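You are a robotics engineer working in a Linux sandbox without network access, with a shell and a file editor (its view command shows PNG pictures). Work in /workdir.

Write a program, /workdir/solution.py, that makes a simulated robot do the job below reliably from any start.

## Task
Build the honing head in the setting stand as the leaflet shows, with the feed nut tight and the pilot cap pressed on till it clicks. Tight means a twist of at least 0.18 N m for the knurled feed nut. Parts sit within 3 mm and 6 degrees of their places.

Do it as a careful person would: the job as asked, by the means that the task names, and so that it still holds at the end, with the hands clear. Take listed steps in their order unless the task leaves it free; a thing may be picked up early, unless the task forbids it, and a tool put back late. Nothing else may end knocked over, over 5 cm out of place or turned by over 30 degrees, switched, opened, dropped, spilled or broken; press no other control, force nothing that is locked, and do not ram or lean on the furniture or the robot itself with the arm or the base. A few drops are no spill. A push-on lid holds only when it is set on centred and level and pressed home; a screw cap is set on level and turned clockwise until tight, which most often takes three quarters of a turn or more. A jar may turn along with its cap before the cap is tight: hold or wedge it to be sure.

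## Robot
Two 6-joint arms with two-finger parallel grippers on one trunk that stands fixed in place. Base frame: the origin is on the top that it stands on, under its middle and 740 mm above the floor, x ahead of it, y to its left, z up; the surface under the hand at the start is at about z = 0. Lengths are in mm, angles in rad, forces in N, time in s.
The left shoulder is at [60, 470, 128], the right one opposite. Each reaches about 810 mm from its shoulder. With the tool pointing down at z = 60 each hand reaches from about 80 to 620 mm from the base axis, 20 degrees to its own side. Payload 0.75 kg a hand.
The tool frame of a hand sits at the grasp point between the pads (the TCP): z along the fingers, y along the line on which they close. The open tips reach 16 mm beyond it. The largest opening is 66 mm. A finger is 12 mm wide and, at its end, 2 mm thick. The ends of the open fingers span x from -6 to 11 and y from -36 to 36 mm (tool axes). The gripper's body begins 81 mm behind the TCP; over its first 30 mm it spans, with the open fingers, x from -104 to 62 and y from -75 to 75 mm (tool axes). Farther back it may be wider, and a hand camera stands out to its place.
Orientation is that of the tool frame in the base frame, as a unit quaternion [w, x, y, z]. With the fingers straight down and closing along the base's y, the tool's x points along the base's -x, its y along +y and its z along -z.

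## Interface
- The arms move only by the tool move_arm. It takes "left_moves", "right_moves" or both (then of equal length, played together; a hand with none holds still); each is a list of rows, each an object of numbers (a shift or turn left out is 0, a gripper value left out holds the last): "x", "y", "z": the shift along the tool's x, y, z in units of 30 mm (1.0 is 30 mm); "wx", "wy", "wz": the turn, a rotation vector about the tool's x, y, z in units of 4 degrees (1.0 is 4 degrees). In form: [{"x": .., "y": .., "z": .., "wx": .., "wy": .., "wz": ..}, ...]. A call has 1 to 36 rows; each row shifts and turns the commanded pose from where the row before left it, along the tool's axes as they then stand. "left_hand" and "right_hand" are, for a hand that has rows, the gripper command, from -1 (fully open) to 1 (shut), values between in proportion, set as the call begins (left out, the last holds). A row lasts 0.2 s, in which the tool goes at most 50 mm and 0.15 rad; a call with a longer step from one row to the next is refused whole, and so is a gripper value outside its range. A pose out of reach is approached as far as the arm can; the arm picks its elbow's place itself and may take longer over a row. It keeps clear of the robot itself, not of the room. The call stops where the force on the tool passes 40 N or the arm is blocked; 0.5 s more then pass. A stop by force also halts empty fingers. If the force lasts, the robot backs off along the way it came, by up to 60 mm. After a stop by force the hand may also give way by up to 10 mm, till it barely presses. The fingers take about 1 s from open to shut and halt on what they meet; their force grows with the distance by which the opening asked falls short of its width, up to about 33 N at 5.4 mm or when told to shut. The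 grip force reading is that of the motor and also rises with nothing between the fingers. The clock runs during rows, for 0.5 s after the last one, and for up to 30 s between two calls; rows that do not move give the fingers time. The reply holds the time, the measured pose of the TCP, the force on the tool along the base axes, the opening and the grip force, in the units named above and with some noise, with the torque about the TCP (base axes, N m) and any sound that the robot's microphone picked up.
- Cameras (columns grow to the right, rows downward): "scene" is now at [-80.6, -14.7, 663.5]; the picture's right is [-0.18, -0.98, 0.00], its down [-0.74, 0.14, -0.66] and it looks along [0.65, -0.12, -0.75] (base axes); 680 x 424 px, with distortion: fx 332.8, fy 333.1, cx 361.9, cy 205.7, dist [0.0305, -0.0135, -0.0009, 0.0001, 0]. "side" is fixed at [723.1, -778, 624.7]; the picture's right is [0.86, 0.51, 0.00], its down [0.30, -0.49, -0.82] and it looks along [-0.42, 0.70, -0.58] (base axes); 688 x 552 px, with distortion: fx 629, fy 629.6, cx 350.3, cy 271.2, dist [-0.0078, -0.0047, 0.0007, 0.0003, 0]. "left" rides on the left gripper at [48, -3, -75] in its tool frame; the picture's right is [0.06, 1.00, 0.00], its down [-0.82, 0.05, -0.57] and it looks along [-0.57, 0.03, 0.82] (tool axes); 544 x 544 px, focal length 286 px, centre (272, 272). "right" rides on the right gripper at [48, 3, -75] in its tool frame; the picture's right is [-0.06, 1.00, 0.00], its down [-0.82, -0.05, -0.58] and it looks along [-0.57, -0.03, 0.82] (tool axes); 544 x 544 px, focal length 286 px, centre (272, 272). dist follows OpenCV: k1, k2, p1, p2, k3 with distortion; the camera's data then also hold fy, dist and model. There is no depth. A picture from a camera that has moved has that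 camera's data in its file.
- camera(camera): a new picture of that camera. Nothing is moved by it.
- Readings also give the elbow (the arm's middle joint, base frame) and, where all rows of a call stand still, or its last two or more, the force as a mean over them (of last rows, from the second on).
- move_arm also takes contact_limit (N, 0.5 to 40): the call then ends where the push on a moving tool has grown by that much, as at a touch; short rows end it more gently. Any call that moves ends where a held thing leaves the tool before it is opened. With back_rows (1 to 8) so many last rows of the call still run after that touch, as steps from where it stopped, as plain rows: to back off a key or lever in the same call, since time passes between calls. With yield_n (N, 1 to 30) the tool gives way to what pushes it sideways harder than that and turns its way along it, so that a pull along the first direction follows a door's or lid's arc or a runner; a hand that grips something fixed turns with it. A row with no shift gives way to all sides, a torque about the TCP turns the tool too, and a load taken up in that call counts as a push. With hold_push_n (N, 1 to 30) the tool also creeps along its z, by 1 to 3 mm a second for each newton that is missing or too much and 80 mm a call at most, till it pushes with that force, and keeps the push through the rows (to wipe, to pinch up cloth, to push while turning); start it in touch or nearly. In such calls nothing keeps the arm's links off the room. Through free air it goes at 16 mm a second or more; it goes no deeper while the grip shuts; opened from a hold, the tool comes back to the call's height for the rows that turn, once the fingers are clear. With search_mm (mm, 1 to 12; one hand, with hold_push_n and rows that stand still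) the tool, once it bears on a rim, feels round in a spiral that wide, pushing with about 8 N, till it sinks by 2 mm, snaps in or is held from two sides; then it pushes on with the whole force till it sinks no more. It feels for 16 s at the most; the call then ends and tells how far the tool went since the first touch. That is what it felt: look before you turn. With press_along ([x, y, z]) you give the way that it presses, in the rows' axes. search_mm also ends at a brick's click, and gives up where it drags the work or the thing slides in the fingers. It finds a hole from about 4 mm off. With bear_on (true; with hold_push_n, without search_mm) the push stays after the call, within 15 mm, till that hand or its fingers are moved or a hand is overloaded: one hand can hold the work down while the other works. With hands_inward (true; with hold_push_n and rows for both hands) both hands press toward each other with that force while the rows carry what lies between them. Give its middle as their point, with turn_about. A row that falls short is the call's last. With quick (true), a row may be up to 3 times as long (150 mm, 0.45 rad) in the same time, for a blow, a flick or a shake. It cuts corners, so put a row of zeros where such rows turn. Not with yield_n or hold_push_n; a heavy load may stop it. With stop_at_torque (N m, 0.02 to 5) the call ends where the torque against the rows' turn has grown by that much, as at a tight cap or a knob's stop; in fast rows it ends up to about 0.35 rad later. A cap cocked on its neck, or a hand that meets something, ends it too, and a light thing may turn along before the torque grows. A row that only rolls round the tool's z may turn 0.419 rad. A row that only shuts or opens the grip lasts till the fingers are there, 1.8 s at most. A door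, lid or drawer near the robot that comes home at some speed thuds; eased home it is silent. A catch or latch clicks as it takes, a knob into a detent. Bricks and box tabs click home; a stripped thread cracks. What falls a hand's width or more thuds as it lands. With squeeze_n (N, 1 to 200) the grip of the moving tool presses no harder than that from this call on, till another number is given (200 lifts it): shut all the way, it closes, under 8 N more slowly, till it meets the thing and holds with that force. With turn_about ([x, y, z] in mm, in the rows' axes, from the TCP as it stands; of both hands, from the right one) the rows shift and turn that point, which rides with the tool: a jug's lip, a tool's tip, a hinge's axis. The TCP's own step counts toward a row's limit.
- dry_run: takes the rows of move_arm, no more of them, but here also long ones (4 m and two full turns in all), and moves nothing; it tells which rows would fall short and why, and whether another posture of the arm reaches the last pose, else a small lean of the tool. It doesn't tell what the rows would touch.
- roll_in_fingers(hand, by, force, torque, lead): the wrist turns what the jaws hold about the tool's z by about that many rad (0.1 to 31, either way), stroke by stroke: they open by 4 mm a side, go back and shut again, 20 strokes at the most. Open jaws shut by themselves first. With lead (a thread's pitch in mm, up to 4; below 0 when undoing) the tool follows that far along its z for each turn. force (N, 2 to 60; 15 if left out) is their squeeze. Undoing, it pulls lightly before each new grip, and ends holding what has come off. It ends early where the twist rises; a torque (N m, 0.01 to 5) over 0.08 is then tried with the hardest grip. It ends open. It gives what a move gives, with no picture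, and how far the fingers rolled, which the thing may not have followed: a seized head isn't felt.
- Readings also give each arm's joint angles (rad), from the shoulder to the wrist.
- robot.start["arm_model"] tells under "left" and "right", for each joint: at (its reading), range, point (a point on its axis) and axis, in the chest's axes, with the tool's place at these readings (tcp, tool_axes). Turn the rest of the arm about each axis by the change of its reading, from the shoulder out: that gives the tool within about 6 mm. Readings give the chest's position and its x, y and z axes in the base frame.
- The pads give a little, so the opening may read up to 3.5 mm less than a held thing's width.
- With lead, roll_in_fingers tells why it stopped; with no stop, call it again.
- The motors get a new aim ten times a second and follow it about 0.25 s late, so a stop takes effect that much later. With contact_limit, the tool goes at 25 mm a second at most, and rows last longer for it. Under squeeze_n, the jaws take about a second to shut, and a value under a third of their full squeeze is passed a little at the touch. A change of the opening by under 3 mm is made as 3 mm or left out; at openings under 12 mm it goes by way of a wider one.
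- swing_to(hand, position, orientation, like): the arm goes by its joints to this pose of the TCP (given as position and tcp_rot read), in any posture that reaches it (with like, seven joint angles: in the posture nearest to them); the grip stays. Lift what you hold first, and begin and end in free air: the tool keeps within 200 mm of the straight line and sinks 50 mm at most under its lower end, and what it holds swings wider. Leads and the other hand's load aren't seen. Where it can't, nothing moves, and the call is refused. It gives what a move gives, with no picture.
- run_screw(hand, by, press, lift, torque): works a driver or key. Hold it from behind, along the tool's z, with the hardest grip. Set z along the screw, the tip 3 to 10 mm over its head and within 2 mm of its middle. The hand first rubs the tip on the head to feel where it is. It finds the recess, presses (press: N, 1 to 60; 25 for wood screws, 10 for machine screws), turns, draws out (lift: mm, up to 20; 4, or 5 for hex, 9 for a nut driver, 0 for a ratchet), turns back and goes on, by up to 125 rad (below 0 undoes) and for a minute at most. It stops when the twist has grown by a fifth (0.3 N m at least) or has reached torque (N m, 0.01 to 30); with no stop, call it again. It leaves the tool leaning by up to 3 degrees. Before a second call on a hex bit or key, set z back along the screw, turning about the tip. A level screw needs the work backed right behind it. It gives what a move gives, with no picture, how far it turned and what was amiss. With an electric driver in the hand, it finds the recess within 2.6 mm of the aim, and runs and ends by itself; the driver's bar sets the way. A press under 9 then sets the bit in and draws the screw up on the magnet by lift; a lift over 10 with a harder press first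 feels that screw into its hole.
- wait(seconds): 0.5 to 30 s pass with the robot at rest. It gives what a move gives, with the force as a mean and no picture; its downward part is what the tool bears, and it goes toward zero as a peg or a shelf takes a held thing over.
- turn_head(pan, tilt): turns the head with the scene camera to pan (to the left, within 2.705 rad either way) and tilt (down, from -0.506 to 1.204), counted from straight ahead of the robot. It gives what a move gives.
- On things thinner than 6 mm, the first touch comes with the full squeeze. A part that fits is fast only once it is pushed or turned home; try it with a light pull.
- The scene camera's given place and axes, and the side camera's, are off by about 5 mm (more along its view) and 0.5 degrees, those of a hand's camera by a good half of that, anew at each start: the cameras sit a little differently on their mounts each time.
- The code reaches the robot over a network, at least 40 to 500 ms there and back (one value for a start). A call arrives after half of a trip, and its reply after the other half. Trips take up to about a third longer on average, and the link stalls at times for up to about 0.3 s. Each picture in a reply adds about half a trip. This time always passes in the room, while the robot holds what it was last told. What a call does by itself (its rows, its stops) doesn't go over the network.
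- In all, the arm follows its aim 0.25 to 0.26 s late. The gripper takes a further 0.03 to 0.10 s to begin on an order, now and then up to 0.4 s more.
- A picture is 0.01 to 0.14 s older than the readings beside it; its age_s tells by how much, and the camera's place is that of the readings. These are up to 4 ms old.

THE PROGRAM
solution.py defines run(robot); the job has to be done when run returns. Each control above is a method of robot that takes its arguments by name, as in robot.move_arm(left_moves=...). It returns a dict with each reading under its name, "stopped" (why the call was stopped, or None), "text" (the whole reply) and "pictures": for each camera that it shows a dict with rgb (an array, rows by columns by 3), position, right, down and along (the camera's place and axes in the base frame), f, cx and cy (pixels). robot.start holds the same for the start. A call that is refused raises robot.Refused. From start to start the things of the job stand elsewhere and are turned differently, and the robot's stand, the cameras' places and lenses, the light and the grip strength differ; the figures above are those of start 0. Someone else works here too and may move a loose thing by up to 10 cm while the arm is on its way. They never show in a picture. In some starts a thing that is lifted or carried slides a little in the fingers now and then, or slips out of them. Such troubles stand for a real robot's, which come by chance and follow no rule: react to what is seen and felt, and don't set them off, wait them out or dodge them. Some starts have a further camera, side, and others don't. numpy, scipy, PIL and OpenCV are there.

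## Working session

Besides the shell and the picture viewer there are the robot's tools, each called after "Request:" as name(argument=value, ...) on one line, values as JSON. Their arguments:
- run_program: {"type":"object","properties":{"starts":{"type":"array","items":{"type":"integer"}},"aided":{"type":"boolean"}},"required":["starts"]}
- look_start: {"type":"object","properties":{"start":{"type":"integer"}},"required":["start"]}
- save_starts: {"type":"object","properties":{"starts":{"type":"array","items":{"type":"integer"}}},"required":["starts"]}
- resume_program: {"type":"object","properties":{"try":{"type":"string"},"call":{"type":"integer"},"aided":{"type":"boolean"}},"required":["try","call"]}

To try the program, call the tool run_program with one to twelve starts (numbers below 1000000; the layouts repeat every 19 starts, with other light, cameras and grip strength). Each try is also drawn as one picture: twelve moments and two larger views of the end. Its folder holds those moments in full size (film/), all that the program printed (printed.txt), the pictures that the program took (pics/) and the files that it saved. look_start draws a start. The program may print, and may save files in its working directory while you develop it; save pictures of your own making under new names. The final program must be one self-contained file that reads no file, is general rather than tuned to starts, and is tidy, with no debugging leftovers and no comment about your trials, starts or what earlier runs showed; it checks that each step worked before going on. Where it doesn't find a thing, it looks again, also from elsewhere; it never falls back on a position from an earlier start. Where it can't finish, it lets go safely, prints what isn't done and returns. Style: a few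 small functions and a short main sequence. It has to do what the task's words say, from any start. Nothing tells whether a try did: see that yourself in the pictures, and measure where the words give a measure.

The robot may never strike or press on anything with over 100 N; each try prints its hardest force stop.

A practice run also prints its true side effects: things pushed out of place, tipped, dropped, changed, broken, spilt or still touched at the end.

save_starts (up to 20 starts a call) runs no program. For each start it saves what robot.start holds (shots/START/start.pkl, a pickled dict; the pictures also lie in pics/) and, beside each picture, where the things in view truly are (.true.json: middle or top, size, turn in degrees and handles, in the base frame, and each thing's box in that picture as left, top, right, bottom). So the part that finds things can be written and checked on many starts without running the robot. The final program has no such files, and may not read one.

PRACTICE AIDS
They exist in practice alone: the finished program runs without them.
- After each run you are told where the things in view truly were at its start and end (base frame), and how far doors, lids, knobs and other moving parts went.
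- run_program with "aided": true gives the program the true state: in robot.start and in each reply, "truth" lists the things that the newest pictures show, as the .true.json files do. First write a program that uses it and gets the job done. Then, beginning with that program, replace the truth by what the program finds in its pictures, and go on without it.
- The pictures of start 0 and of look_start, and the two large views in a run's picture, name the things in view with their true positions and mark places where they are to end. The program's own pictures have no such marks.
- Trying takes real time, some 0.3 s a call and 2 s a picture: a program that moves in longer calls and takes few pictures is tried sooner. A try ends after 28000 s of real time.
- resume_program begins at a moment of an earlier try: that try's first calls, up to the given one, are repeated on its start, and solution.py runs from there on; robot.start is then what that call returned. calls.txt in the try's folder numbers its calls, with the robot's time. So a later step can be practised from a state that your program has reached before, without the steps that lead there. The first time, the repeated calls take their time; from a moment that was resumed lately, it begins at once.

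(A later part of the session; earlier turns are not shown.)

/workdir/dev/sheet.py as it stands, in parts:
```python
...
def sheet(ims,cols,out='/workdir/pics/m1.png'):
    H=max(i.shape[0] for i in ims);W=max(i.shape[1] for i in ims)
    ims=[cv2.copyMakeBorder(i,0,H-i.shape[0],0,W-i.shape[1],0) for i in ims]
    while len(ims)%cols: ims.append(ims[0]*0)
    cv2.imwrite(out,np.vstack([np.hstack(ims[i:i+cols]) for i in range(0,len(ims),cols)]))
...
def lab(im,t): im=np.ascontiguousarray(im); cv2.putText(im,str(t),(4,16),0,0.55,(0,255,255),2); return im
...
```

Request:
run_program(starts=[312,313,314,315,316,317,318,319,320,321,322,323])

```text
start 312: the program ran to its end; ended at 827 s after 534 calls; force stops 0; side effects: none; picture: runs/046_start312/film.png
truly, at the start (base frame, mm): head body middle [131.0, 72.0, 78.0], turned 38.0 degrees; honing stone middle [190.0, 265.0, 37.0], turned -180.0 degrees; honing stone middle [190.0, 215.0, 37.0], turned -180.0 degrees; honing stone middle [190.0, 165.0, 37.0], turned -180.0 degrees; honing stone middle [190.0, 115.0, 37.0], turned -180.0 degrees; expander cone middle [292.0, -113.0, 25.0], turned -63.0 degrees; retaining cup middle [89.0, -117.0, 8.0], turned 64.0 degrees; feed spring middle [78.0, -188.0, 9.0], turned 51.0 degrees; thrust washer middle [300.0, -350.0, 21.0], turned -90.0 degrees; knurled feed nut middle [-11.0, -86.0, 7.0], turned 140.0 degrees; pilot cap middle [381.0, -220.0, 9.0], turned 58.0 degrees; leaflet middle [537.0, 3.0, 133.0], turned -97.0 degrees
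truly, at the end (base frame, mm): head body middle [220.0, -50.0, 94.0], turned 87.0 degrees; honing stone middle [221.0, -32.0, 79.0], turned 87.0 degrees; honing stone middle [219.0, -68.0, 79.0], turned -93.0 degrees; honing stone middle [238.0, -51.0, 79.0], turned -3.0 degrees; honing stone middle [202.0, -49.0, 79.0], turned 177.0 degrees; expander cone middle [220.0, -50.0, 95.0], turned -36.0 degrees; retaining cup middle [220.0, -50.0, 108.0], turned 18.0 degrees; feed spring middle [220.0, -51.0, 129.0], turned 19.0 degrees; thrust washer middle [220.0, -50.0, 141.0], turned -50.0 degrees; knurled feed nut middle [220.0, -50.0, 151.0], turned -104.0 degrees; pilot cap middle [220.0, -50.0, 172.0], turned 88.0 degrees
done

start 313: the program ran to its end; ended at 912 s after 555 calls; force stops 0; side effects: none; picture: runs/046_start313/film.png
truly, at the start (base frame, mm): head body middle [278.0, -75.0, 78.0], turned -53.0 degrees; honing stone middle [340.0, 215.0, 37.0], turned 180.0 degrees; honing stone middle [340.0, 165.0, 37.0], turned 180.0 degrees; honing stone middle [340.0, 115.0, 37.0], turned 180.0 degrees; honing stone middle [340.0, 65.0, 37.0], turned 180.0 degrees; expander cone middle [336.0, -444.0, 25.0], turned 16.0 degrees; retaining cup middle [451.0, -70.0, 8.0], turned 14.0 degrees; feed spring middle [288.0, -148.0, 9.0], turned -79.0 degrees; thrust washer middle [450.0, -400.0, 21.0], turned -90.0 degrees; knurled feed nut middle [510.0, -255.0, 7.0], turned -22.0 degrees; pilot cap middle [280.0, -418.0, 9.0], turned 64.0 degrees; leaflet middle [666.0, -153.0, 133.0], turned -89.0 degrees
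truly, at the end (base frame, mm): head body middle [370.0, -100.0, 94.0], turned -3.0 degrees; honing stone middle [369.0, -118.0, 79.0], turned -93.0 degrees; honing stone middle [387.0, -101.0, 79.0], turned -3.0 degrees; honing stone middle [371.0, -82.0, 79.0], turned 87.0 degrees; honing stone middle [352.0, -100.0, 79.0], turned 177.0 degrees; expander cone middle [370.0, -100.0, 95.0], turned 58.0 degrees; retaining cup middle [369.0, -101.0, 108.0], turned 71.0 degrees; feed spring middle [370.0, -100.0, 129.0], turned -95.0 degrees; thrust washer middle [370.0, -100.0, 141.0], turned -60.0 degrees; knurled feed nut middle [370.0, -100.0, 151.0], turned -45.0 degrees; pilot cap middle [370.0, -100.0, 172.0], turned 95.0 degrees
done

start 314: the program ran to its end; ended at 857 s after 524 calls; force stops 0; side effects: none; picture: runs/046_start314/film.png
truly, at the start (base frame, mm): head body middle [362.0, 154.0, 78.0], turned -11.0 degrees; honing stone middle [290.0, 215.0, 37.0], turned -180.0 degrees; honing stone middle [290.0, 165.0, 37.0], turned -180.0 degrees; honing stone middle [290.0, 115.0, 37.0], turned -180.0 degrees; honing stone middle [290.0, 65.0, 37.0], turned -180.0 degrees; expander cone middle [384.0, -285.0, 31.0], turned -95.0 degrees; retaining cup middle [124.0, -44.0, 8.0], turned -30.0 degrees; feed spring middle [413.0, -192.0, 9.0], turned -51.0 degrees; thrust washer middle [403.0, -367.0, 9.0], turned -95.0 degrees; knurled feed nut middle [491.0, -415.0, 7.0], turned 175.0 degrees; pilot cap middle [195.0, -304.0, 9.0], turned -159.0 degrees; leaflet middle [648.0, 8.0, 133.0], turned -90.0 degrees
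truly, at the end (base frame, mm): head body middle [320.0, -100.0, 94.0], turned -93.0 degrees; honing stone middle [319.0, -117.0, 79.0], turned -93.0 degrees; honing stone middle [321.0, -82.0, 79.0], turned 87.0 degrees; honing stone middle [302.0, -99.0, 79.0], turned 177.0 degrees; honing stone middle [338.0, -101.0, 79.0], turned -3.0 degrees; expander cone middle [320.0, -100.0, 95.0], turned -69.0 degrees; retaining cup middle [320.0, -100.0, 108.0], turned 18.0 degrees; feed spring middle [321.0, -99.0, 129.0], turned -41.0 degrees; thrust washer middle [320.0, -99.0, 141.0], turned -69.0 degrees; knurled feed nut middle [320.0, -100.0, 151.0], turned -167.0 degrees; pilot cap middle [320.0, -100.0, 172.0], turned -156.0 degrees
setting in the cup: it is not where it was seen
done

start 315: the program ran to its end; ended at 818 s after 519 calls; force stops 0; side effects: none; picture: runs/046_start315/film.png
truly, at the start (base frame, mm): head body middle [76.0, -140.0, 78.0], turned 53.0 degrees; honing stone middle [190.0, 215.0, 37.0], turned -180.0 degrees; honing stone middle [190.0, 165.0, 37.0], turned -180.0 degrees; honing stone middle [190.0, 115.0, 37.0], turned -180.0 degrees; honing stone middle [190.0, 65.0, 37.0], turned -180.0 degrees; expander cone middle [188.0, -328.0, 25.0], turned 113.0 degrees; retaining cup middle [339.0, -28.0, 8.0], turned 131.0 degrees; feed spring middle [196.0, -170.0, 9.0], turned 79.0 degrees; thrust washer middle [300.0, -400.0, 21.0], turned -90.0 degrees; knurled feed nut middle [212.0, -255.0, 7.0], turned -83.0 degrees; pilot cap middle [150.0, -152.0, 9.0], turned -171.0 degrees; leaflet middle [531.0, -213.0, 133.0], turned -88.0 degrees
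truly, at the end (base frame, mm): head body middle [220.0, -100.0, 94.0], turned 87.0 degrees; honing stone middle [219.0, -118.0, 79.0], turned -93.0 degrees; honing stone middle [202.0, -99.0, 79.0], turned 177.0 degrees; honing stone middle [221.0, -83.0, 79.0], turned 87.0 degrees; honing stone middle [238.0, -101.0, 79.0], turned -3.0 degrees; expander cone middle [220.0, -100.0, 95.0], turned 141.0 degrees; retaining cup middle [220.0, -101.0, 108.0], turned 112.0 degrees; feed spring middle [220.0, -100.0, 129.0], turned 46.0 degrees; thrust washer middle [220.0, -99.0, 141.0], turned -44.0 degrees; knurled feed nut middle [220.0, -100.0, 151.0], turned -104.0 degrees; pilot cap middle [220.0, -100.0, 172.0], turned 83.0 degrees; leaflet middle [531.0, -213.0, 133.0], turned -88.0 degrees
done

start 316: the program ran to its end; ended at 847 s after 524 calls; force stops 0; side effects: none; picture: runs/046_start316/film.png
truly, at the start (base frame, mm): head body middle [58.0, 144.0, 78.0], turned 57.0 degrees; honing stone middle [240.0, 215.0, 37.0], turned -180.0 degrees; honing stone middle [240.0, 165.0, 37.0], turned -180.0 degrees; honing stone middle [240.0, 115.0, 37.0], turned -180.0 degrees; honing stone middle [240.0, 65.0, 37.0], turned -180.0 degrees; expander cone middle [432.0, -122.0, 25.0], turned 4.0 degrees; retaining cup middle [66.0, -274.0, 8.0], turned 7.0 degrees; feed spring middle [324.0, -206.0, 9.0], turned -47.0 degrees; thrust washer middle [348.0, -345.0, 17.0], turned -85.0 degrees; knurled feed nut middle [429.0, -251.0, 7.0], turned -113.0 degrees; pilot cap middle [234.0, -255.0, 9.0], turned 16.0 degrees; leaflet middle [612.0, -4.0, 133.0], turned -89.0 degrees
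truly, at the end (base frame, mm): head body middle [270.0, -100.0, 94.0], turned 87.0 degrees; honing stone middle [269.0, -118.0, 79.0], turned -93.0 degrees; honing stone middle [271.0, -83.0, 79.0], turned 87.0 degrees; honing stone middle [252.0, -99.0, 79.0], turned 179.0 degrees; honing stone middle [288.0, -101.0, 79.0], turned -3.0 degrees; expander cone middle [270.0, -100.0, 95.0], turned 15.0 degrees; retaining cup middle [271.0, -100.0, 108.0], turned -41.0 degrees; feed spring middle [270.0, -100.0, 129.0], turned -36.0 degrees; thrust washer middle [270.0, -100.0, 141.0], turned 69.0 degrees; knurled feed nut middle [270.0, -100.0, 151.0], turned -122.0 degrees; pilot cap middle [270.0, -100.0, 172.0], turned 32.0 degrees
done

start 317: the program ran to its end; ended at 1083 s after 537 calls; force stops 0; side effects: none; picture: runs/046_start317/film.png
truly, at the start (base frame, mm): head body middle [90.0, 32.0, 78.0], turned 50.0 degrees; honing stone middle [240.0, 215.0, 37.0], turned -180.0 degrees; honing stone middle [240.0, 165.0, 37.0], turned -180.0 degrees; honing stone middle [240.0, 115.0, 37.0], turned -180.0 degrees; honing stone middle [240.0, 65.0, 37.0], turned -180.0 degrees; expander cone middle [321.0, -28.0, 25.0], turned -20.0 degrees; retaining cup middle [389.0, -103.0, 8.0], turned 30.0 degrees; feed spring middle [201.0, -43.0, 9.0], turned -160.0 degrees; thrust washer middle [351.0, -352.0, 15.0], turned -97.0 degrees; knurled feed nut middle [365.0, -177.0, 7.0], turned -178.0 degrees; pilot cap middle [259.0, -183.0, 9.0], turned 85.0 degrees; leaflet middle [597.0, -127.0, 133.0], turned -85.0 degrees
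truly, at the end (base frame, mm): head body middle [270.0, -100.0, 94.0], turned 87.0 degrees; honing stone middle [269.0, -118.0, 79.0], turned -93.0 degrees; honing stone middle [271.0, -82.0, 79.0], turned 87.0 degrees; honing stone middle [252.0, -99.0, 79.0], turned 177.0 degrees; honing stone middle [288.0, -101.0, 79.0], turned -3.0 degrees; expander cone middle [270.0, -100.0, 95.0], turned -22.0 degrees; retaining cup middle [270.0, -101.0, 108.0], turned 27.0 degrees; feed spring middle [270.0, -101.0, 129.0], turned 76.0 degrees; thrust washer middle [269.0, -100.0, 141.0], turned 48.0 degrees; knurled feed nut middle [270.0, -100.0, 151.0], turned -180.0 degrees; pilot cap middle [270.0, -100.0, 172.0], turned -154.0 degrees
done

start 318: the program ran to its end; ended at 2723 s after 998 calls; force stops 0; side effects: head body on the floor; picture: runs/046_start318/film.png
truly, at the start (base frame, mm): head body middle [463.0, 124.0, 21.0], turned -93.0 degrees; honing stone middle [190.0, 265.0, 37.0], turned 180.0 degrees; honing stone middle [190.0, 215.0, 37.0], turned 180.0 degrees; honing stone middle [190.0, 165.0, 37.0], turned 180.0 degrees; honing stone middle [190.0, 115.0, 37.0], turned 180.0 degrees; expander cone middle [232.0, -229.0, 25.0], turned -3.0 degrees; retaining cup middle [300.0, -61.0, 8.0], turned -128.0 degrees; feed spring middle [209.0, -306.0, 9.0], turned -88.0 degrees; thrust washer middle [304.0, -255.0, 9.0], turned -85.0 degrees; knurled feed nut middle [368.0, -159.0, 7.0], turned -86.0 degrees; pilot cap middle [103.0, -309.0, 9.0], turned -147.0 degrees; leaflet middle [547.0, -130.0, 133.0], turned -88.0 degrees
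truly, at the end (base frame, mm): head body middle [264.0, -173.0, -719.0], turned 69.0 degrees; honing stone middle [190.0, 265.0, 37.0], turned 180.0 degrees; honing stone middle [190.0, 215.0, 37.0], turned 180.0 degrees; honing stone middle [190.0, 165.0, 37.0], turned 180.0 degrees; honing stone middle [190.0, 115.0, 37.0], turned 180.0 degrees; expander cone middle [232.0, -229.0, 25.0], turned -3.0 degrees; retaining cup middle [300.0, -61.0, 8.0], turned -128.0 degrees; feed spring middle [209.0, -306.0, 9.0], turned -88.0 degrees; thrust washer middle [304.0, -255.0, 9.0], turned -85.0 degrees; knurled feed nut middle [368.0, -159.0, 7.0], turned -86.0 degrees; pilot cap middle [103.0, -309.0, 9.0], turned -147.0 degrees
setting in the body: stopped in row 29 (left hand): the held thing left the tool; the commanded pose is now the measured one
setting in the body: it is nowhere to be seen
setting in the body: it is nowhere to be seen
setting in the body: it is nowhere to be seen
setting in the body: it is nowhere to be seen
setting in the body: it is nowhere to be seen
setting in the body: it is nowhere to be seen
setting in the body: it is nowhere to be seen
setting in the body: it is nowhere to be seen
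setting in the body: it is nowhere to be seen
not done: setting in the body, setting in the stone, setting in the stone, setting in the stone, setting in the stone, setting in the cone, setting in the cup, setting in the spring, setting in the washer, setting in the nut, tightening the nut, setting in the cap, pressing the cap on

start 319: the program ran to its end; ended at 879 s after 588 calls; force stops 0; side effects: none; picture: runs/046_start319/film.png
truly, at the start (base frame, mm): head body middle [245.0, -125.0, 78.0], turned 54.0 degrees; honing stone middle [190.0, 265.0, 37.0], turned 180.0 degrees; honing stone middle [190.0, 215.0, 37.0], turned 180.0 degrees; honing stone middle [190.0, 165.0, 37.0], turned 180.0 degrees; honing stone middle [190.0, 115.0, 37.0], turned 180.0 degrees; expander cone middle [152.0, -78.0, 25.0], turned -40.0 degrees; retaining cup middle [525.0, -250.0, 8.0], turned 140.0 degrees; feed spring middle [178.0, -363.0, 9.0], turned 124.0 degrees; thrust washer middle [295.0, -328.0, 9.0], turned -89.0 degrees; knurled feed nut middle [427.0, -193.0, 7.0], turned -93.0 degrees; pilot cap middle [306.0, -149.0, 9.0], turned 71.0 degrees; leaflet middle [457.0, 78.0, 133.0], turned -83.0 degrees
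truly, at the end (base frame, mm): head body middle [220.0, -50.0, 94.0], turned 87.0 degrees; honing stone middle [219.0, -68.0, 79.0], turned -93.0 degrees; honing stone middle [238.0, -51.0, 79.0], turned -2.0 degrees; honing stone middle [202.0, -49.0, 79.0], turned 177.0 degrees; honing stone middle [221.0, -33.0, 79.0], turned 87.0 degrees; expander cone middle [220.0, -50.0, 95.0], turned -135.0 degrees; retaining cup middle [221.0, -50.0, 108.0], turned -179.0 degrees; feed spring middle [220.0, -50.0, 129.0], turned 15.0 degrees; thrust washer middle [220.0, -50.0, 141.0], turned -77.0 degrees; knurled feed nut middle [220.0, -50.0, 151.0], turned 40.0 degrees; pilot cap middle [220.0, -50.0, 172.0], turned 85.0 degrees
done

start 320: the program ran to its end; ended at 767 s after 497 calls; force stops 0; side effects: none; picture: runs/046_start320/film.png
truly, at the start (base frame, mm): head body middle [433.0, 20.0, 78.0], turned 67.0 degrees; honing stone middle [240.0, 265.0, 37.0], turned 180.0 degrees; honing stone middle [240.0, 215.0, 37.0], turned 180.0 degrees; honing stone middle [240.0, 165.0, 37.0], turned 180.0 degrees; honing stone middle [240.0, 115.0, 37.0], turned 180.0 degrees; expander cone middle [267.0, -346.0, 25.0], turned 142.0 degrees; retaining cup middle [243.0, -151.0, 8.0], turned 123.0 degrees; feed spring middle [178.0, -56.0, 9.0], turned 172.0 degrees; thrust washer middle [353.0, -334.0, 16.0], turned -94.0 degrees; knurled feed nut middle [207.0, -243.0, 7.0], turned 16.0 degrees; pilot cap middle [398.0, -227.0, 9.0], turned -76.0 degrees; leaflet middle [595.0, -31.0, 133.0], turned -93.0 degrees
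truly, at the end (base frame, mm): head body middle [270.0, -50.0, 94.0], turned -3.0 degrees; honing stone middle [288.0, -51.0, 79.0], turned -4.0 degrees; honing stone middle [269.0, -67.0, 79.0], turned -93.0 degrees; honing stone middle [252.0, -49.0, 79.0], turned 178.0 degrees; honing stone middle [271.0, -33.0, 79.0], turned 88.0 degrees; retaining cup middle [270.0, -51.0, 108.0], turned 135.0 degrees; feed spring middle [270.0, -51.0, 129.0], turned 79.0 degrees; thrust washer middle [270.0, -50.0, 141.0], turned -114.0 degrees; knurled feed nut middle [270.0, -50.0, 151.0], turned -7.0 degrees; pilot cap middle [270.0, -50.0, 173.0], turned -45.0 degrees
done

start 321: the program ran to its end; ended at 972 s after 784 calls; force stops 0; side effects: none; picture: runs/046_start321/film.png
truly, at the start (base frame, mm): head body middle [313.0, -173.0, 78.0], turned 67.0 degrees; honing stone middle [140.0, 215.0, 37.0], turned 180.0 degrees; honing stone middle [140.0, 165.0, 37.0], turned 180.0 degrees; honing stone middle [140.0, 115.0, 37.0], turned 180.0 degrees; honing stone middle [140.0, 65.0, 37.0], turned 180.0 degrees; expander cone middle [84.0, -5.0, 25.0], turned -100.0 degrees; retaining cup middle [154.0, -228.0, 8.0], turned 175.0 degrees; feed spring middle [197.0, -410.0, 9.0], turned -23.0 degrees; thrust washer middle [250.0, -400.0, 21.0], turned -90.0 degrees; knurled feed nut middle [37.0, -147.0, 7.0], turned 143.0 degrees; pilot cap middle [301.0, -358.0, 9.0], turned -7.0 degrees; leaflet middle [510.0, -129.0, 133.0], turned -92.0 degrees
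truly, at the end (base frame, mm): head body middle [170.0, -100.0, 94.0], turned 87.0 degrees; honing stone middle [169.0, -117.0, 79.0], turned -93.0 degrees; honing stone middle [171.0, -82.0, 79.0], turned 87.0 degrees; honing stone middle [188.0, -101.0, 79.0], turned -3.0 degrees; honing stone middle [153.0, -99.0, 79.0], turned 177.0 degrees; expander cone middle [170.0, -100.0, 95.0], turned -27.0 degrees; retaining cup middle [171.0, -100.0, 108.0], turned 171.0 degrees; feed spring middle [170.0, -100.0, 129.0], turned 13.0 degrees; thrust washer middle [169.0, -100.0, 141.0], turned -47.0 degrees; knurled feed nut middle [170.0, -100.0, 151.0], turned 139.0 degrees; pilot cap middle [170.0, -100.0, 172.0], turned 39.0 degrees; leaflet middle [510.0, -129.0, 133.0], turned -92.0 degrees
setting in the stone: stopped in row 33 (left hand): the held thing left the tool; the commanded pose is now the measured one
done

start 322: the program ran to its end; ended at 765 s after 494 calls; force stops 0; side effects: none; picture: runs/046_start322/film.png
truly, at the start (base frame, mm): head body middle [285.0, -12.0, 78.0], turned -89.0 degrees; honing stone middle [190.0, 265.0, 37.0], turned 180.0 degrees; honing stone middle [190.0, 215.0, 37.0], turned 180.0 degrees; honing stone middle [190.0, 165.0, 37.0], turned 180.0 degrees; honing stone middle [190.0, 115.0, 37.0], turned 180.0 degrees; expander cone middle [260.0, 46.0, 25.0], turned -66.0 degrees; retaining cup middle [66.0, -165.0, 8.0], turned -43.0 degrees; feed spring middle [325.0, -137.0, 9.0], turned 24.0 degrees; thrust washer middle [300.0, -350.0, 21.0], turned -90.0 degrees; knurled feed nut middle [348.0, -52.0, 7.0], turned 9.0 degrees; pilot cap middle [220.0, -285.0, 9.0], turned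 -96.0 degrees; leaflet middle [540.0, -47.0, 133.0], turned -92.0 degrees
truly, at the end (base frame, mm): head body middle [220.0, -50.0, 94.0], turned -93.0 degrees; honing stone middle [220.0, -68.0, 79.0], turned -93.0 degrees; honing stone middle [237.0, -51.0, 79.0], turned -3.0 degrees; honing stone middle [221.0, -32.0, 79.0], turned 89.0 degrees; honing stone middle [203.0, -49.0, 79.0], turned 177.0 degrees; expander cone middle [220.0, -50.0, 95.0], turned -69.0 degrees; retaining cup middle [219.0, -50.0, 108.0], turned -87.0 degrees; feed spring middle [220.0, -51.0, 129.0], turned 41.0 degrees; thrust washer middle [220.0, -51.0, 141.0], turned -61.0 degrees; knurled feed nut middle [220.0, -50.0, 151.0], turned 9.0 degrees; pilot cap middle [220.0, -50.0, 172.0], turned -70.0 degrees
done

start 323: the program ran to its end; ended at 885 s after 527 calls; force stops 0; side effects: none; picture: runs/046_start323/film.png
truly, at the start (base frame, mm): head body middle [505.0, 241.0, 78.0], turned 127.0 degrees; honing stone middle [340.0, 215.0, 37.0], turned 180.0 degrees; honing stone middle [340.0, 165.0, 37.0], turned 180.0 degrees; honing stone middle [340.0, 115.0, 37.0], turned 180.0 degrees; honing stone middle [340.0, 65.0, 37.0], turned 180.0 degrees; expander cone middle [523.0, -49.0, 25.0], turned -18.0 degrees; retaining cup middle [201.0, -192.0, 8.0], turned 164.0 degrees; feed spring middle [207.0, -298.0, 9.0], turned 45.0 degrees; thrust washer middle [450.0, -400.0, 21.0], turned -90.0 degrees; knurled feed nut middle [275.0, -502.0, 7.0], turned 81.0 degrees; pilot cap middle [533.0, -90.0, 9.0], turned 147.0 degrees; leaflet middle [688.0, -166.0, 133.0], turned -96.0 degrees
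truly, at the end (base frame, mm): head body middle [370.0, -100.0, 94.0], turned 87.0 degrees; honing stone middle [369.0, -117.0, 79.0], turned -93.0 degrees; honing stone middle [388.0, -101.0, 79.0], turned -3.0 degrees; honing stone middle [371.0, -83.0, 79.0], turned 87.0 degrees; honing stone middle [353.0, -99.0, 79.0], turned 177.0 degrees; expander cone middle [370.0, -100.0, 95.0], turned -14.0 degrees; retaining cup middle [370.0, -100.0, 108.0], turned 146.0 degrees; feed spring middle [370.0, -100.0, 129.0], turned 66.0 degrees; thrust washer middle [370.0, -100.0, 141.0], turned -47.0 degrees; knurled feed nut middle [370.0, -100.0, 151.0], turned 107.0 degrees; pilot cap middle [370.0, -100.0, 173.0], turned 147.0 degrees
done
```

View /workdir/runs/046_start318/film.png

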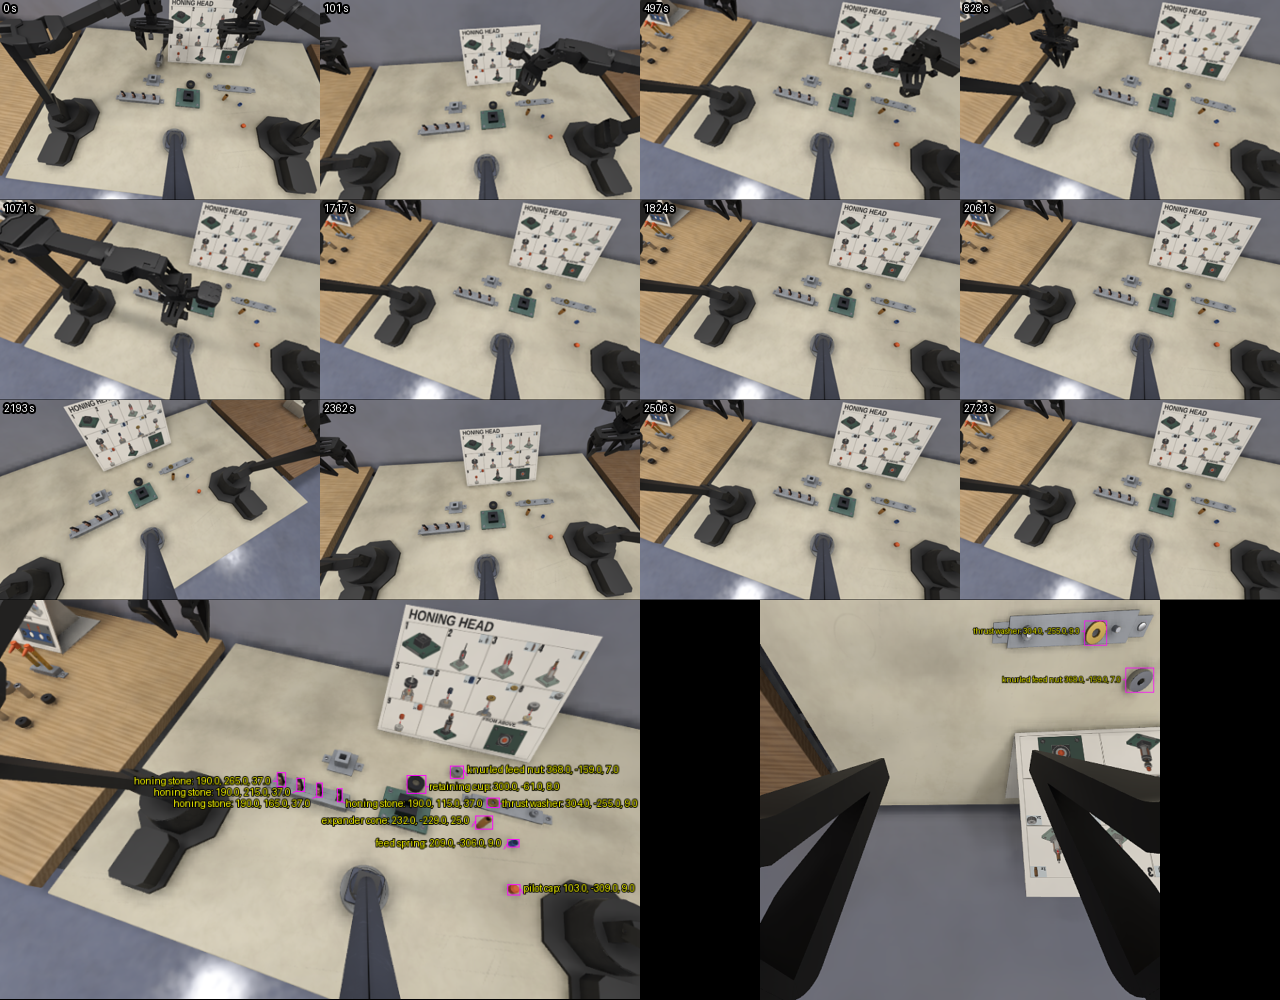

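```bash
cd /workdir/runs; sed -n 24,70p 046_start318/calls.txt | tr '\n' ';'; echo; ls 046_start318/pics | grep png | head -24 | tr '\n' ' '; echo; ls 046_start318/film; ls 046_start320/pics | grep png | tr '\n' ' '; echo; cat ../dev/sheet.py; cat ../dev/x9.py; cat ../dev/lg.sh; for d in 0*_start*; do s=${d##*start}; if [ $((s % 19)) = 14 ]; then echo -n "$d "; fi; done
```

```text
24 42.5 s move_arm;25 42.6 s camera;26 45.7 s move_arm;27 46.8 s turn_head;28 46.9 s camera;29 52.6 s move_arm;30 52.7 s camera;31 57.1 s move_arm;32 57.2 s camera;33 64.6 s move_arm;34 68.1 s move_arm;35 68.2 s camera;36 69.4 s move_arm;37 70.7 s move_arm;38 71.7 s move_arm;39 72.5 s move_arm;40 73.3 s move_arm;41 74.1 s move_arm;42 74.9 s move_arm;43 75.9 s move_arm;44 77.6 s move_arm;45 78.8 s move_arm;46 80.0 s move_arm;47 80.1 s camera;48 88.6 s move_arm;49 89.6 s move_arm;50 90.8 s move_arm;51 93.0 s move_arm;52 93.9 s swing_to;53 95.0 s turn_head;54 95.1 s camera;55 101.3 s move_arm;56 101.4 s camera;57 105.0 s move_arm;58 109.1 s move_arm;59 109.2 s camera;60 131.4 s move_arm;61 131.5 s camera;62 134.5 s move_arm;63 134.6 s camera;64 140.7 s move_arm;65 141.8 s turn_head;66 141.9 s camera;67 144.6 s turn_head;68 144.7 s camera;69 150.4 s move_arm;70 150.6 s camera;
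000_left.png 000_right.png 000_scene.png 000_side.png 003_left.png 007_right.png 009_scene.png 012_right.png 014_right.png 017_right.png 019_right.png 023_left.png 026_left.png 028_left.png 031_left.png 034_scene.png 037_left.png 039_left.png 043_left.png 057_left.png 066_scene.png 069_right.png 073_left.png 076_left.png 
00_0s.png
01_101s.png
02_497s.png
03_828s.png
04_1071s.png
05_1717s.png
06_1824s.png
07_2061s.png
08_2193s.png
09_2362s.png
10_2506s.png
11_2723s.png
000_left.png 000_right.png 000_scene.png 000_side.png 003_left.png 007_right.png 009_scene.png 012_right.png 014_right.png 017_right.png 019_right.png 023_left.png 026_left.png 028_left.png 031_left.png 034_scene.png 037_left.png 041_right.png 046_left.png 055_left.png 057_left.png 060_left.png 078_left.png 081_left.png 085_right.png 090_left.png 098_left.png 101_left.png 103_left.png 118_left.png 121_left.png 123_left.png 127_left.png 135_left.png 139_left.png 141_left.png 158_left.png 161_left.png 163_left.png 167_left.png 174_left.png 176_left.png 179_left.png 194_left.png 196_left.png 198_left.png 202_left.png 210_left.png 213_left.png 215_left.png 233_left.png 236_scene.png 238_right.png 240_right.png 244_right.png 251_right.png 253_right.png 255_right.png 276_right.png 280_scene.png 282_right.png 284_right.png 287_right.png 295_right.png 297_right.png 299_right.png 313_right.png 317_scene.png 319_right.png 322_left.png 327_right.png 334_right.png 336_right.png 338_right.png 357_right.png 360_scene.png 362_right.png 364_right.png 367_right.png 374_right.png 377_right.png 379_right.png 392_right.png 395_scene.png 397_right.png 399_right.png 402_right.png 409_right.png 411_right.png 413_right.png 426_right.png 429_right.png 511_scene.png 513_right.png 515_right.png 518_right.png 525_right.png 527_right.png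 529_right.png 540_right.png 
import sys,pickle,cv2,numpy as np,glob
def load(run):
    if "_" in str(run):
        a,b=str(run).split("_"); return pickle.load(open(f"/workdir/runs/{int(a):03d}_start{b}/log.pkl","rb"))
    return pickle.load(open(glob.glob(f'/workdir/runs/{int(run):03d}_*/log.pkl')[0],'rb'))
def proj(pic,P):
    d=np.asarray(P,float)-pic['position']; z=d@pic['along']
    return np.stack([pic['cx']+pic['f']*(d@pic['right'])/z,pic['cy']+pic['f']*(d@pic['down'])/z],-1)
def sheet(ims,cols,out='/workdir/pics/m1.png'):
    H=max(i.shape[0] for i in ims);W=max(i.shape[1] for i in ims)
    ims=[cv2.copyMakeBorder(i,0,H-i.shape[0],0,W-i.shape[1],0) for i in ims]
    while len(ims)%cols: ims.append(ims[0]*0)
    cv2.imwrite(out,np.vstack([np.hstack(ims[i:i+cols]) for i in range(0,len(ims),cols)]))
def bgr(e,gamma=1.0): return (255*(e['pic']['rgb'][...,::-1]/255.)**gamma).astype(np.uint8).copy()
def lab(im,t): im=np.ascontiguousarray(im); cv2.putText(im,str(t),(4,16),0,0.55,(0,255,255),2); return im
if __name__=='__main__':
    L=load(sys.argv[1]); idx=eval(sys.argv[2]) if len(sys.argv)>2 and sys.argv[2]!='all' else range(len(L))
    sc=float(sys.argv[3]) if len(sys.argv)>3 else 0.7
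    ims=[lab(cv2.resize(bgr(L[i],0.8),None,fx=sc,fy=sc,interpolation=cv2.INTER_AREA if sc<1 else cv2.INTER_CUBIC),f"{i} {L[i]['name']}") for i in idx]
    sheet(ims,min(len(ims),max(1,int(1650/ims[0].shape[1]))))

def run(robot):
    import glob
    # (checkpoint, first step, last step, retrying)
    CASES = [('042_start109/cp_429', 10, 14), ('042_start109/cp_469', 11, 14)]
    path, a, b = min(((glob.glob('/workdir/runs/' + p + '*')[0], a, b) for p, a, b in CASES),
                     key=lambda c: abs(pickle.load(open(c[0], 'rb'))['last']['time'] - robot.start['time']))
    robot = Spy(robot); cell = restore(robot, path)
    for t in cell.things.values():
        if t.pose[2, 3] == 5000: t.pose = NOWHERE
    if 'trouble' in path: free_hands(cell)
    for name, step in STEPS[a:b]:
        if not persist(cell, name, step): break
#!/bin/bash
grep -v "   fit\|glide\|travel\|lower\|sight\|grip\|TRUTH\|stance\|^spotted\|^mount\|== trouble\|   roll\|   press" /workdir/runs/$(printf %03d $1)_start$2/log.txt | sed 's/ cpu.*//' | cut -c1-${W:-140}
022_start14 024_start128 025_start128 031_start147 034_start147 035_start166 036_start185 042_start109 043_start109 044_start109 046_start318 
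```

```bash
cd /workdir/dev; cat > m1.py <<'E'
import cv2,sys,numpy as np
from sheet import sheet,lab
ims=[]
for a in sys.argv[2:]:
    im=cv2.imread('/workdir/runs/'+a); ims.append(lab(cv2.resize(im,None,fx=float(sys.argv[1]),fy=float(sys.argv[1]),interpolation=cv2.INTER_AREA),a[-22:]))
sheet(ims,min(len(ims),3))
E
python3 m1.py 0.85 046_start318/pics/039_left.png 046_start318/pics/043_left.png 046_start318/pics/057_left.png 046_start320/pics/255_right.png 046_start320/pics/276_right.png 046_start320/pics/297_right.png; cat ../runs/046_start318/pics/057_left.json | head -c 700; for r in "36 185" "35 166" "42 109" "31 147"; do echo "--- $r"; W=170 ./lg.sh $r | grep -v hindrance | head -24 | tail -14; done
```

```text
{"position": [424.7, 128.2, 145.7], "right": [0.0215, 0.9997, -0.0041], "down": [0.934, -0.0186, 0.3566], "along": [0.3565, -0.0114, -0.9343], "f": 285.7, "cx": 272.0, "cy": 272.0, "age_s": 0.018}--- 36 185
measured body 0.84 [228.17 -50.68  93.94] [0. 0. 1.] stand
== setting in the body | call 92 t 184.90
measured stone 0.77 [194.15 163.98  36.89] [-0.02  0.01  1.  ] rack
grasp stone left 1.69 [ 0.63  0.01 -0.78] 11.80 to body
   confirm 0.70 0.69
== stone picked | call 106 t 218.10
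measured stone 0.68 [227.25 -32.78  79.45] [ 0.   -0.01  1.  ] stand
== setting in the stone | call 127 t 248.30
measured stone 0.69 [192.7  214.25  36.71] [-0.01  0.    1.  ] rack
grasp stone left 2.03 [-0.61 -0.01 -0.79] 11.80 to body
   confirm 0.71 0.40
== stone picked | call 141 t 284.40
measured stone 0.75 [227.64 -67.71  79.36] [ 0. -0.  1.] stand
== setting in the stone | call 159 t 313.90
--- 35 166
measured body 0.89 [226.65 -50.49  93.71] [0. 0. 1.] stand
== setting in the body | call 96 t 184.80
measured stone 0.69 [192.91 163.42  36.96] [-0.    0.01  1.  ] rack
grasp stone left 1.69 [ 0.62  0.01 -0.79] 11.80 to body
   confirm 0.76 0.69
== stone picked | call 114 t 226.70
== BLOCKED | call 128 t 249.30
measured stone 0.73 [226.11 -33.06  79.26] [ 0.01 -0.    1.  ] stand
== setting in the stone | call 146 t 271.70
measured stone 0.91 [191.92 213.63  36.68] [ 0. -0.  1.] rack
grasp stone left 2.01 [-0.62 -0.01 -0.79] 11.80 to body
   confirm 0.76 0.40
== stone picked | call 160 t 306.40
   SLIPPED [-1.87 -0.66 -0.36 -0.47  2.09 -0.07] 0.83 0.85
--- 42 109
measured body 0.76 [227.95 -50.11  94.08] [-0.  0.  1.] stand
== setting in the body | call 97 t 170.30
measured stone 0.62 [195.02 163.68  36.83] [-0.02  0.02  1.  ] rack
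grasp stone left 1.70 [ 0.63  0.01 -0.78] 11.80 to body
   confirm 0.64 0.62
== stone picked | call 112 t 205.70
measured stone 0.70 [226.77 -32.38  79.56] [ 0.   -0.01  1.  ] stand
== setting in the stone | call 132 t 231.10
measured stone 0.83 [191.53 264.35  36.53] [-0.01  0.    1.  ] rack
grasp stone left 2.03 [-0.61 -0.01 -0.79] 11.80 to body
   confirm 0.70 0.40
== stone picked | call 146 t 261.50
   SLIPPED [ 1.94  0.01 -0.91  0.02  0.86 -0.09] 0.78 0.80
measured stone 0.76 [227.46 -67.4   79.51] [0. 0. 1.] stand
--- 31 147
== BLOCKED | call 115 t 167.10
== BLOCKED | call 131 t 185.00
   SLIPPED [ 4.15 -1.92  0.27 -1.68 -3.58  0.45] 0.59 0.68
== BLOCKED | call 147 t 202.70
== TROUBLE it does not go in | call 149 t 205.10
measured body 0.77 [447.24 248.7   20.97] [-1. -0.  0.] None
grasp body left 4.74 [ 0.47  0.   -0.88] 42 to stand
   confirm 0.55 0.59
== body picked | call 182 t 265.40
measured body 0.94 [229.06 -50.33  94.  ] [0. 0. 1.] stand
== setting in the body | call 200 t 290.90
measured stone 0.77 [194.26 164.14  36.96] [-0.    0.01  1.  ] rack
grasp stone left 1.67 [ 0.62  0.01 -0.79] 11.80 to body
   confirm 0.82 0.58
```

View /workdir/pics/m1.png

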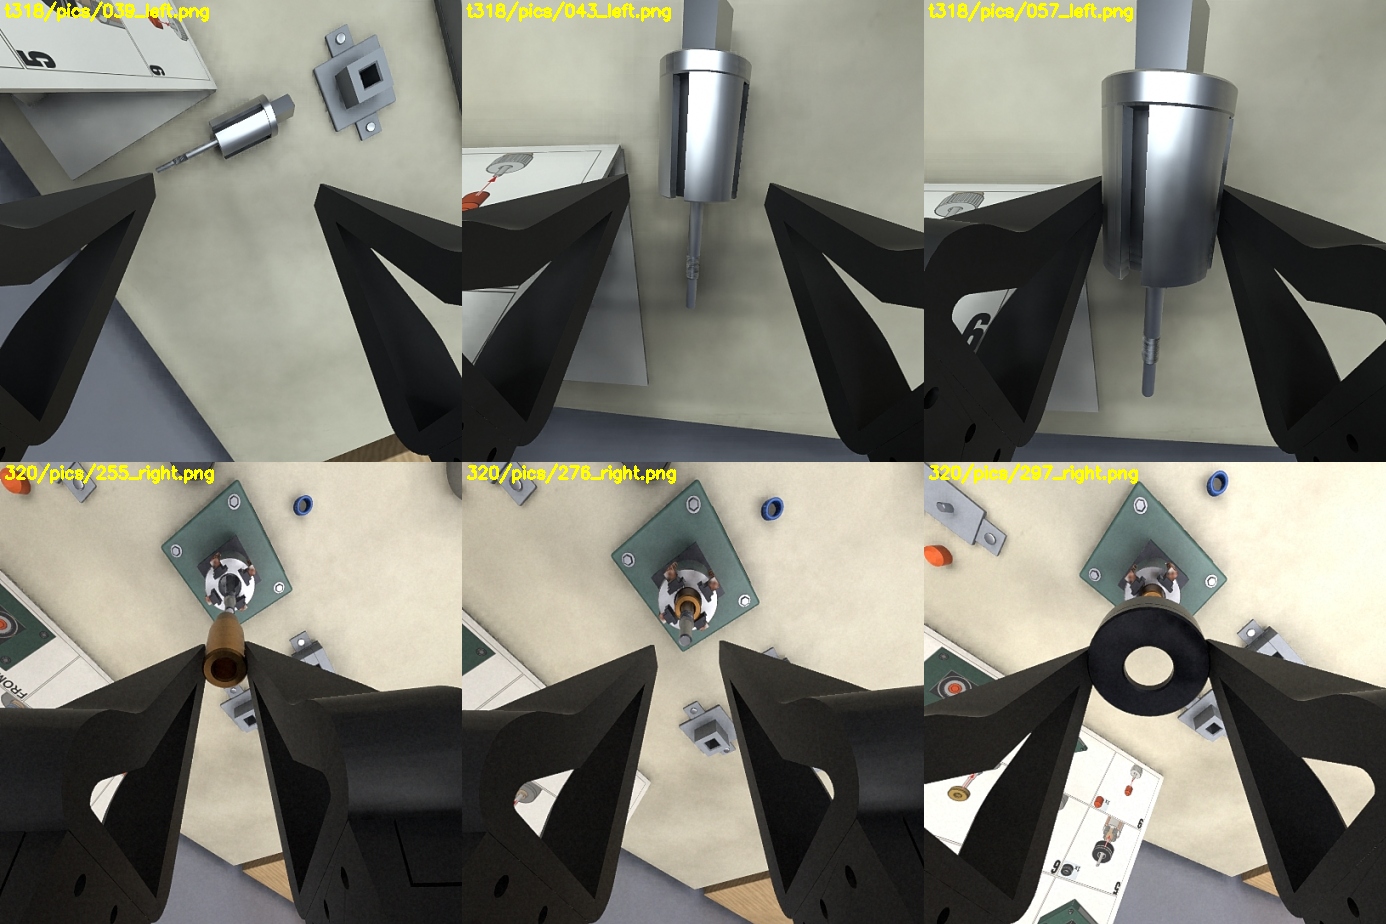

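```bash
cd /workdir/dev; cat dbg.py; for r in "36 185" "35 166" "42 109" "31 147" "25 128"; do echo "--- $r"; W=150 ./lg.sh $r | grep -v hindrance | sed '/== setting in the body/q' | tail -14; done
```

```text
import pickle, time, os
np.set_printoptions(precision=2, suppress=True, linewidth=170)
DBG = dict(out=None, n=0, robot=None, live=False, time=0)
def say(*a):
    if DBG['live']: print(*['%.2f' % x if isinstance(x, float) else x for x in a], file=DBG['out'], flush=True)
    elif DBG.get('echo'): print(*['%.2f' % x if isinstance(x, float) else x for x in a])
def dump(x):
    if DBG['live']:
        with open('fits.pkl', 'ab') as f: pickle.dump(x, f)
def keep_picture(view, picture, cam):
    DBG['n'] += 1; view.id = DBG['n']
    if DBG['live']:
        meta = {k: v for k, v in picture.items() if k != 'rgb'}
        dump(('pic', view.id, cam, meta, cv2.imencode('.png', picture['rgb'])[1], view.pose, getattr(view, 'joints', None), getattr(view, 'tool', None), DBG['robot'].opening(cam)))
def pack(t): return (t.kind, t.pose)
def record(view, thing, cov, others, guesses, fit):
    dump(('fit', getattr(view, 'id', 0), pack(thing), cov, [pack(o) for o in others], guesses, fit.pose, fit.info, fit.score, fit.count, view.pose))
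    d = untwist(inv(thing.pose) @ fit.pose)
    say('   fit', '#%d' % getattr(view, 'id', 0), thing.kind, float(fit.score), fit.count, d[:3], d[3:] / DEG)
class Spy:
    STD = ('time', 'left_', 'right_', 'chest', 'head', 'left joints', 'right joints', 'stops so far')
    def __init__(s, robot):
        s.r = robot; s.start = robot.start; s.Refused = robot.Refused; s.last = robot.start; s.n = 0
        DBG.update(out=open('log.txt', 'w'), live=True, robot=s)
    def opening(s, cam): return s.last.get(cam + '_opening')
    def __getattr__(s, name):
        def call(**kw):
            if s.last['time'] > DBG.get("limit", 2200): raise SystemExit('TIME')
            r = getattr(s.r, name)(**kw); s.n += 1
            if 'left_position' in r:
                s.last = r
                dump(('call', s.n, name, kw, {k: v for k, v in r.items() if k not in ('pictures', 'truth')}))
                x = ' | '.join(l for l in r['text'].split('\n') if not l.startswith(s.STD))
                if x: say('   >>', s.n, name, x[:400])
            if r.get('truth'):
                s.truth = r['truth']
                if name == 'camera': dump(('true', DBG['n'] + 1, r['truth']))
            return r
        return call
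def stamp(*a):
    r = DBG['robot']
    if r: say('==', *a, '| call', r.n, 't', r.last['time'], 'cpu', time.process_time(), 'MB', __import__('resource').getrusage(0).ru_maxrss // 1024)
def checkpoint(cell, name):
    r = DBG['robot']
    if not r: return
    stamp(name)
    key = {id(t): k for k, t in cell.things.items()}
    state = dict(things={k: (t.kind, t.pose, t.base and key[id(t.base)], t.exact) for k, t in cell.things.items()},
                 arms=[{k: v for k, v in a.__dict__.items() if k not in ('hold', 'reply', 'robot')} for a in cell.arms],
                 hold=[a.hold and (key[id(a.hold.part)], {k: v for k, v in a.hold.__dict__.items() if k != 'part'}) for a in cell.arms],
                 cal=cell.calibration and {k: v for k, v in cell.calibration.__dict__.items() if k not in ('arms', 'fixtures')}, call=r.n, last={k: v for k, v in r.last.items() if k != 'pictures'},
                 extra={k: v for k, v in cell.__dict__.items() if k not in ('robot', 'arms', 'things', 'calibration')})
    pickle.dump(state, open('cp_%03d_%s.pkl' % (r.n, name.split()[-1]), 'wb'))
def restore(robot, path):
    s = pickle.load(open(path, 'rb')); robot.start = robot.last = s['last']; robot.n = s['call']; cell = Cell(robot)
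    cell.things = {k: Thing(*v[:2]) for k, v in s['things'].items()}; cell.__dict__.update(s['extra'])
    for k, v in s['things'].items(): cell.things[k].base, cell.things[k].exact = v[2] and cell.things[v[2]], v[3]
    for a, d, h in zip(cell.arms, s['arms'], s['hold']):
        a.__dict__.update(d)
        if np.allclose(a.goal, PARKED): a.goal = PARKED
        if h: a.hold = Hold.__new__(Hold); a.hold.__dict__.update(h[1]); a.hold.part = cell.things[h[0]]
    cell.calibration = Calibration(cell.arms, [cell.things[k] for k in FIXTURES]); cell.calibration.__dict__.update(s['cal'])
    return cell
def say_stances(part, stances):
    for s in sorted(stances, key=lambda s: -s.score)[:3]:
        say('   stance', part.kind, 'seat' if s.job else 'free', float(s.handicap), float(s.score), s.detail, s.thing.middle, s.thing.pose[:3, 2], '%.0f' % (np.arctan2(s.thing.pose[1, 0], s.thing.pose[0, 0]) / DEG))
def truth(name):
    r = DBG['robot']
    if r and hasattr(r, 'truth'): say('   TRUTH', name, [(t['centre'], t['yaw'], t['tilt']) for t in r.truth if name in t['name']])
--- 36 185
== finding the things | call 25 t 45.70
measured body 0.66 [468.3  127.68  21.11] [ 1.   -0.03 -0.  ] None
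grasp body left 7.47 [-0.28 -0.09 -0.96] 42 to robot
   confirm 0.54 0.48
== body picked | call 47 t 99.80
== again | call 59 t 122.70
measured body 0.71 [336.76 319.84  20.96] [-0.96 -0.26 -0.  ] None
grasp body left 5.84 [ 0.68  0.19 -0.71] 42 to stand
   confirm 0.58 0.47
== body picked | call 77 t 161.40
measured body 0.84 [228.17 -50.68  93.94] [0. 0. 1.] stand
== setting in the body | call 92 t 184.90
--- 35 166
== finding the things | call 25 t 47.00
measured body 0.70 [467.67 126.68  21.11] [ 1.   -0.03  0.  ] None
grasp body left 4.84 [-0.   -0.1  -0.99] 42 to robot
   confirm 0.57 0.43
== body picked | call 43 t 98.20
== again | call 61 t 125.30
measured body 0.81 [350.24 296.18  20.91] [ 0.87 -0.5   0.  ] None
grasp body left 4.47 [-0.57  0.23 -0.79] 42 to stand
   confirm 0.56 0.62
== body picked | call 79 t 157.40
measured body 0.89 [226.65 -50.49  93.71] [0. 0. 1.] stand
== setting in the body | call 96 t 184.80
--- 42 109
== finding the things | call 25 t 41.10
measured body 0.59 [468.14 128.85  21.08] [ 1.   -0.03  0.  ] None
grasp body left 4.80 [-0.   -0.08 -1.  ] 42 to robot
   confirm 0.50 0.40
== body picked | call 42 t 89.30
== again | call 59 t 109.90
measured body 0.65 [446.   356.98  20.77] [0.86 0.51 0.01] None
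grasp body left 4.81 [-0.58 -0.22 -0.79] 42 to stand
   confirm 0.46 0.67
== body picked | call 76 t 141.80
measured body 0.76 [227.95 -50.11  94.08] [-0.  0.  1.] stand
== setting in the body | call 97 t 170.30
--- 31 147
== BLOCKED | call 70 t 119.50
== BLOCKED | call 85 t 135.30
== BLOCKED | call 100 t 151.10
== BLOCKED | call 115 t 167.10
== BLOCKED | call 131 t 185.00
   SLIPPED [ 4.15 -1.92  0.27 -1.68 -3.58  0.45] 0.59 0.68
== BLOCKED | call 147 t 202.70
== TROUBLE it does not go in | call 149 t 205.10
measured body 0.77 [447.24 248.7   20.97] [-1. -0.  0.] None
grasp body left 4.74 [ 0.47  0.   -0.88] 42 to stand
   confirm 0.55 0.59
== body picked | call 182 t 265.40
measured body 0.94 [229.06 -50.33  94.  ] [0. 0. 1.] stand
== setting in the body | call 200 t 290.90
--- 25 128
== finding the things | call 25 t 39.90
measured body 0.73 [468.53 126.39  20.8 ] [ 1.   -0.03 -0.  ] None
grasp body left 7.65 [-0.28 -0.11 -0.95] 42 to stand
   confirm 0.54 0.47
== body picked | call 48 t 80.60
measured body 0.88 [229.31 -51.45  93.63] [0. 0. 1.] stand
== setting in the body | call 65 t 104.70
```

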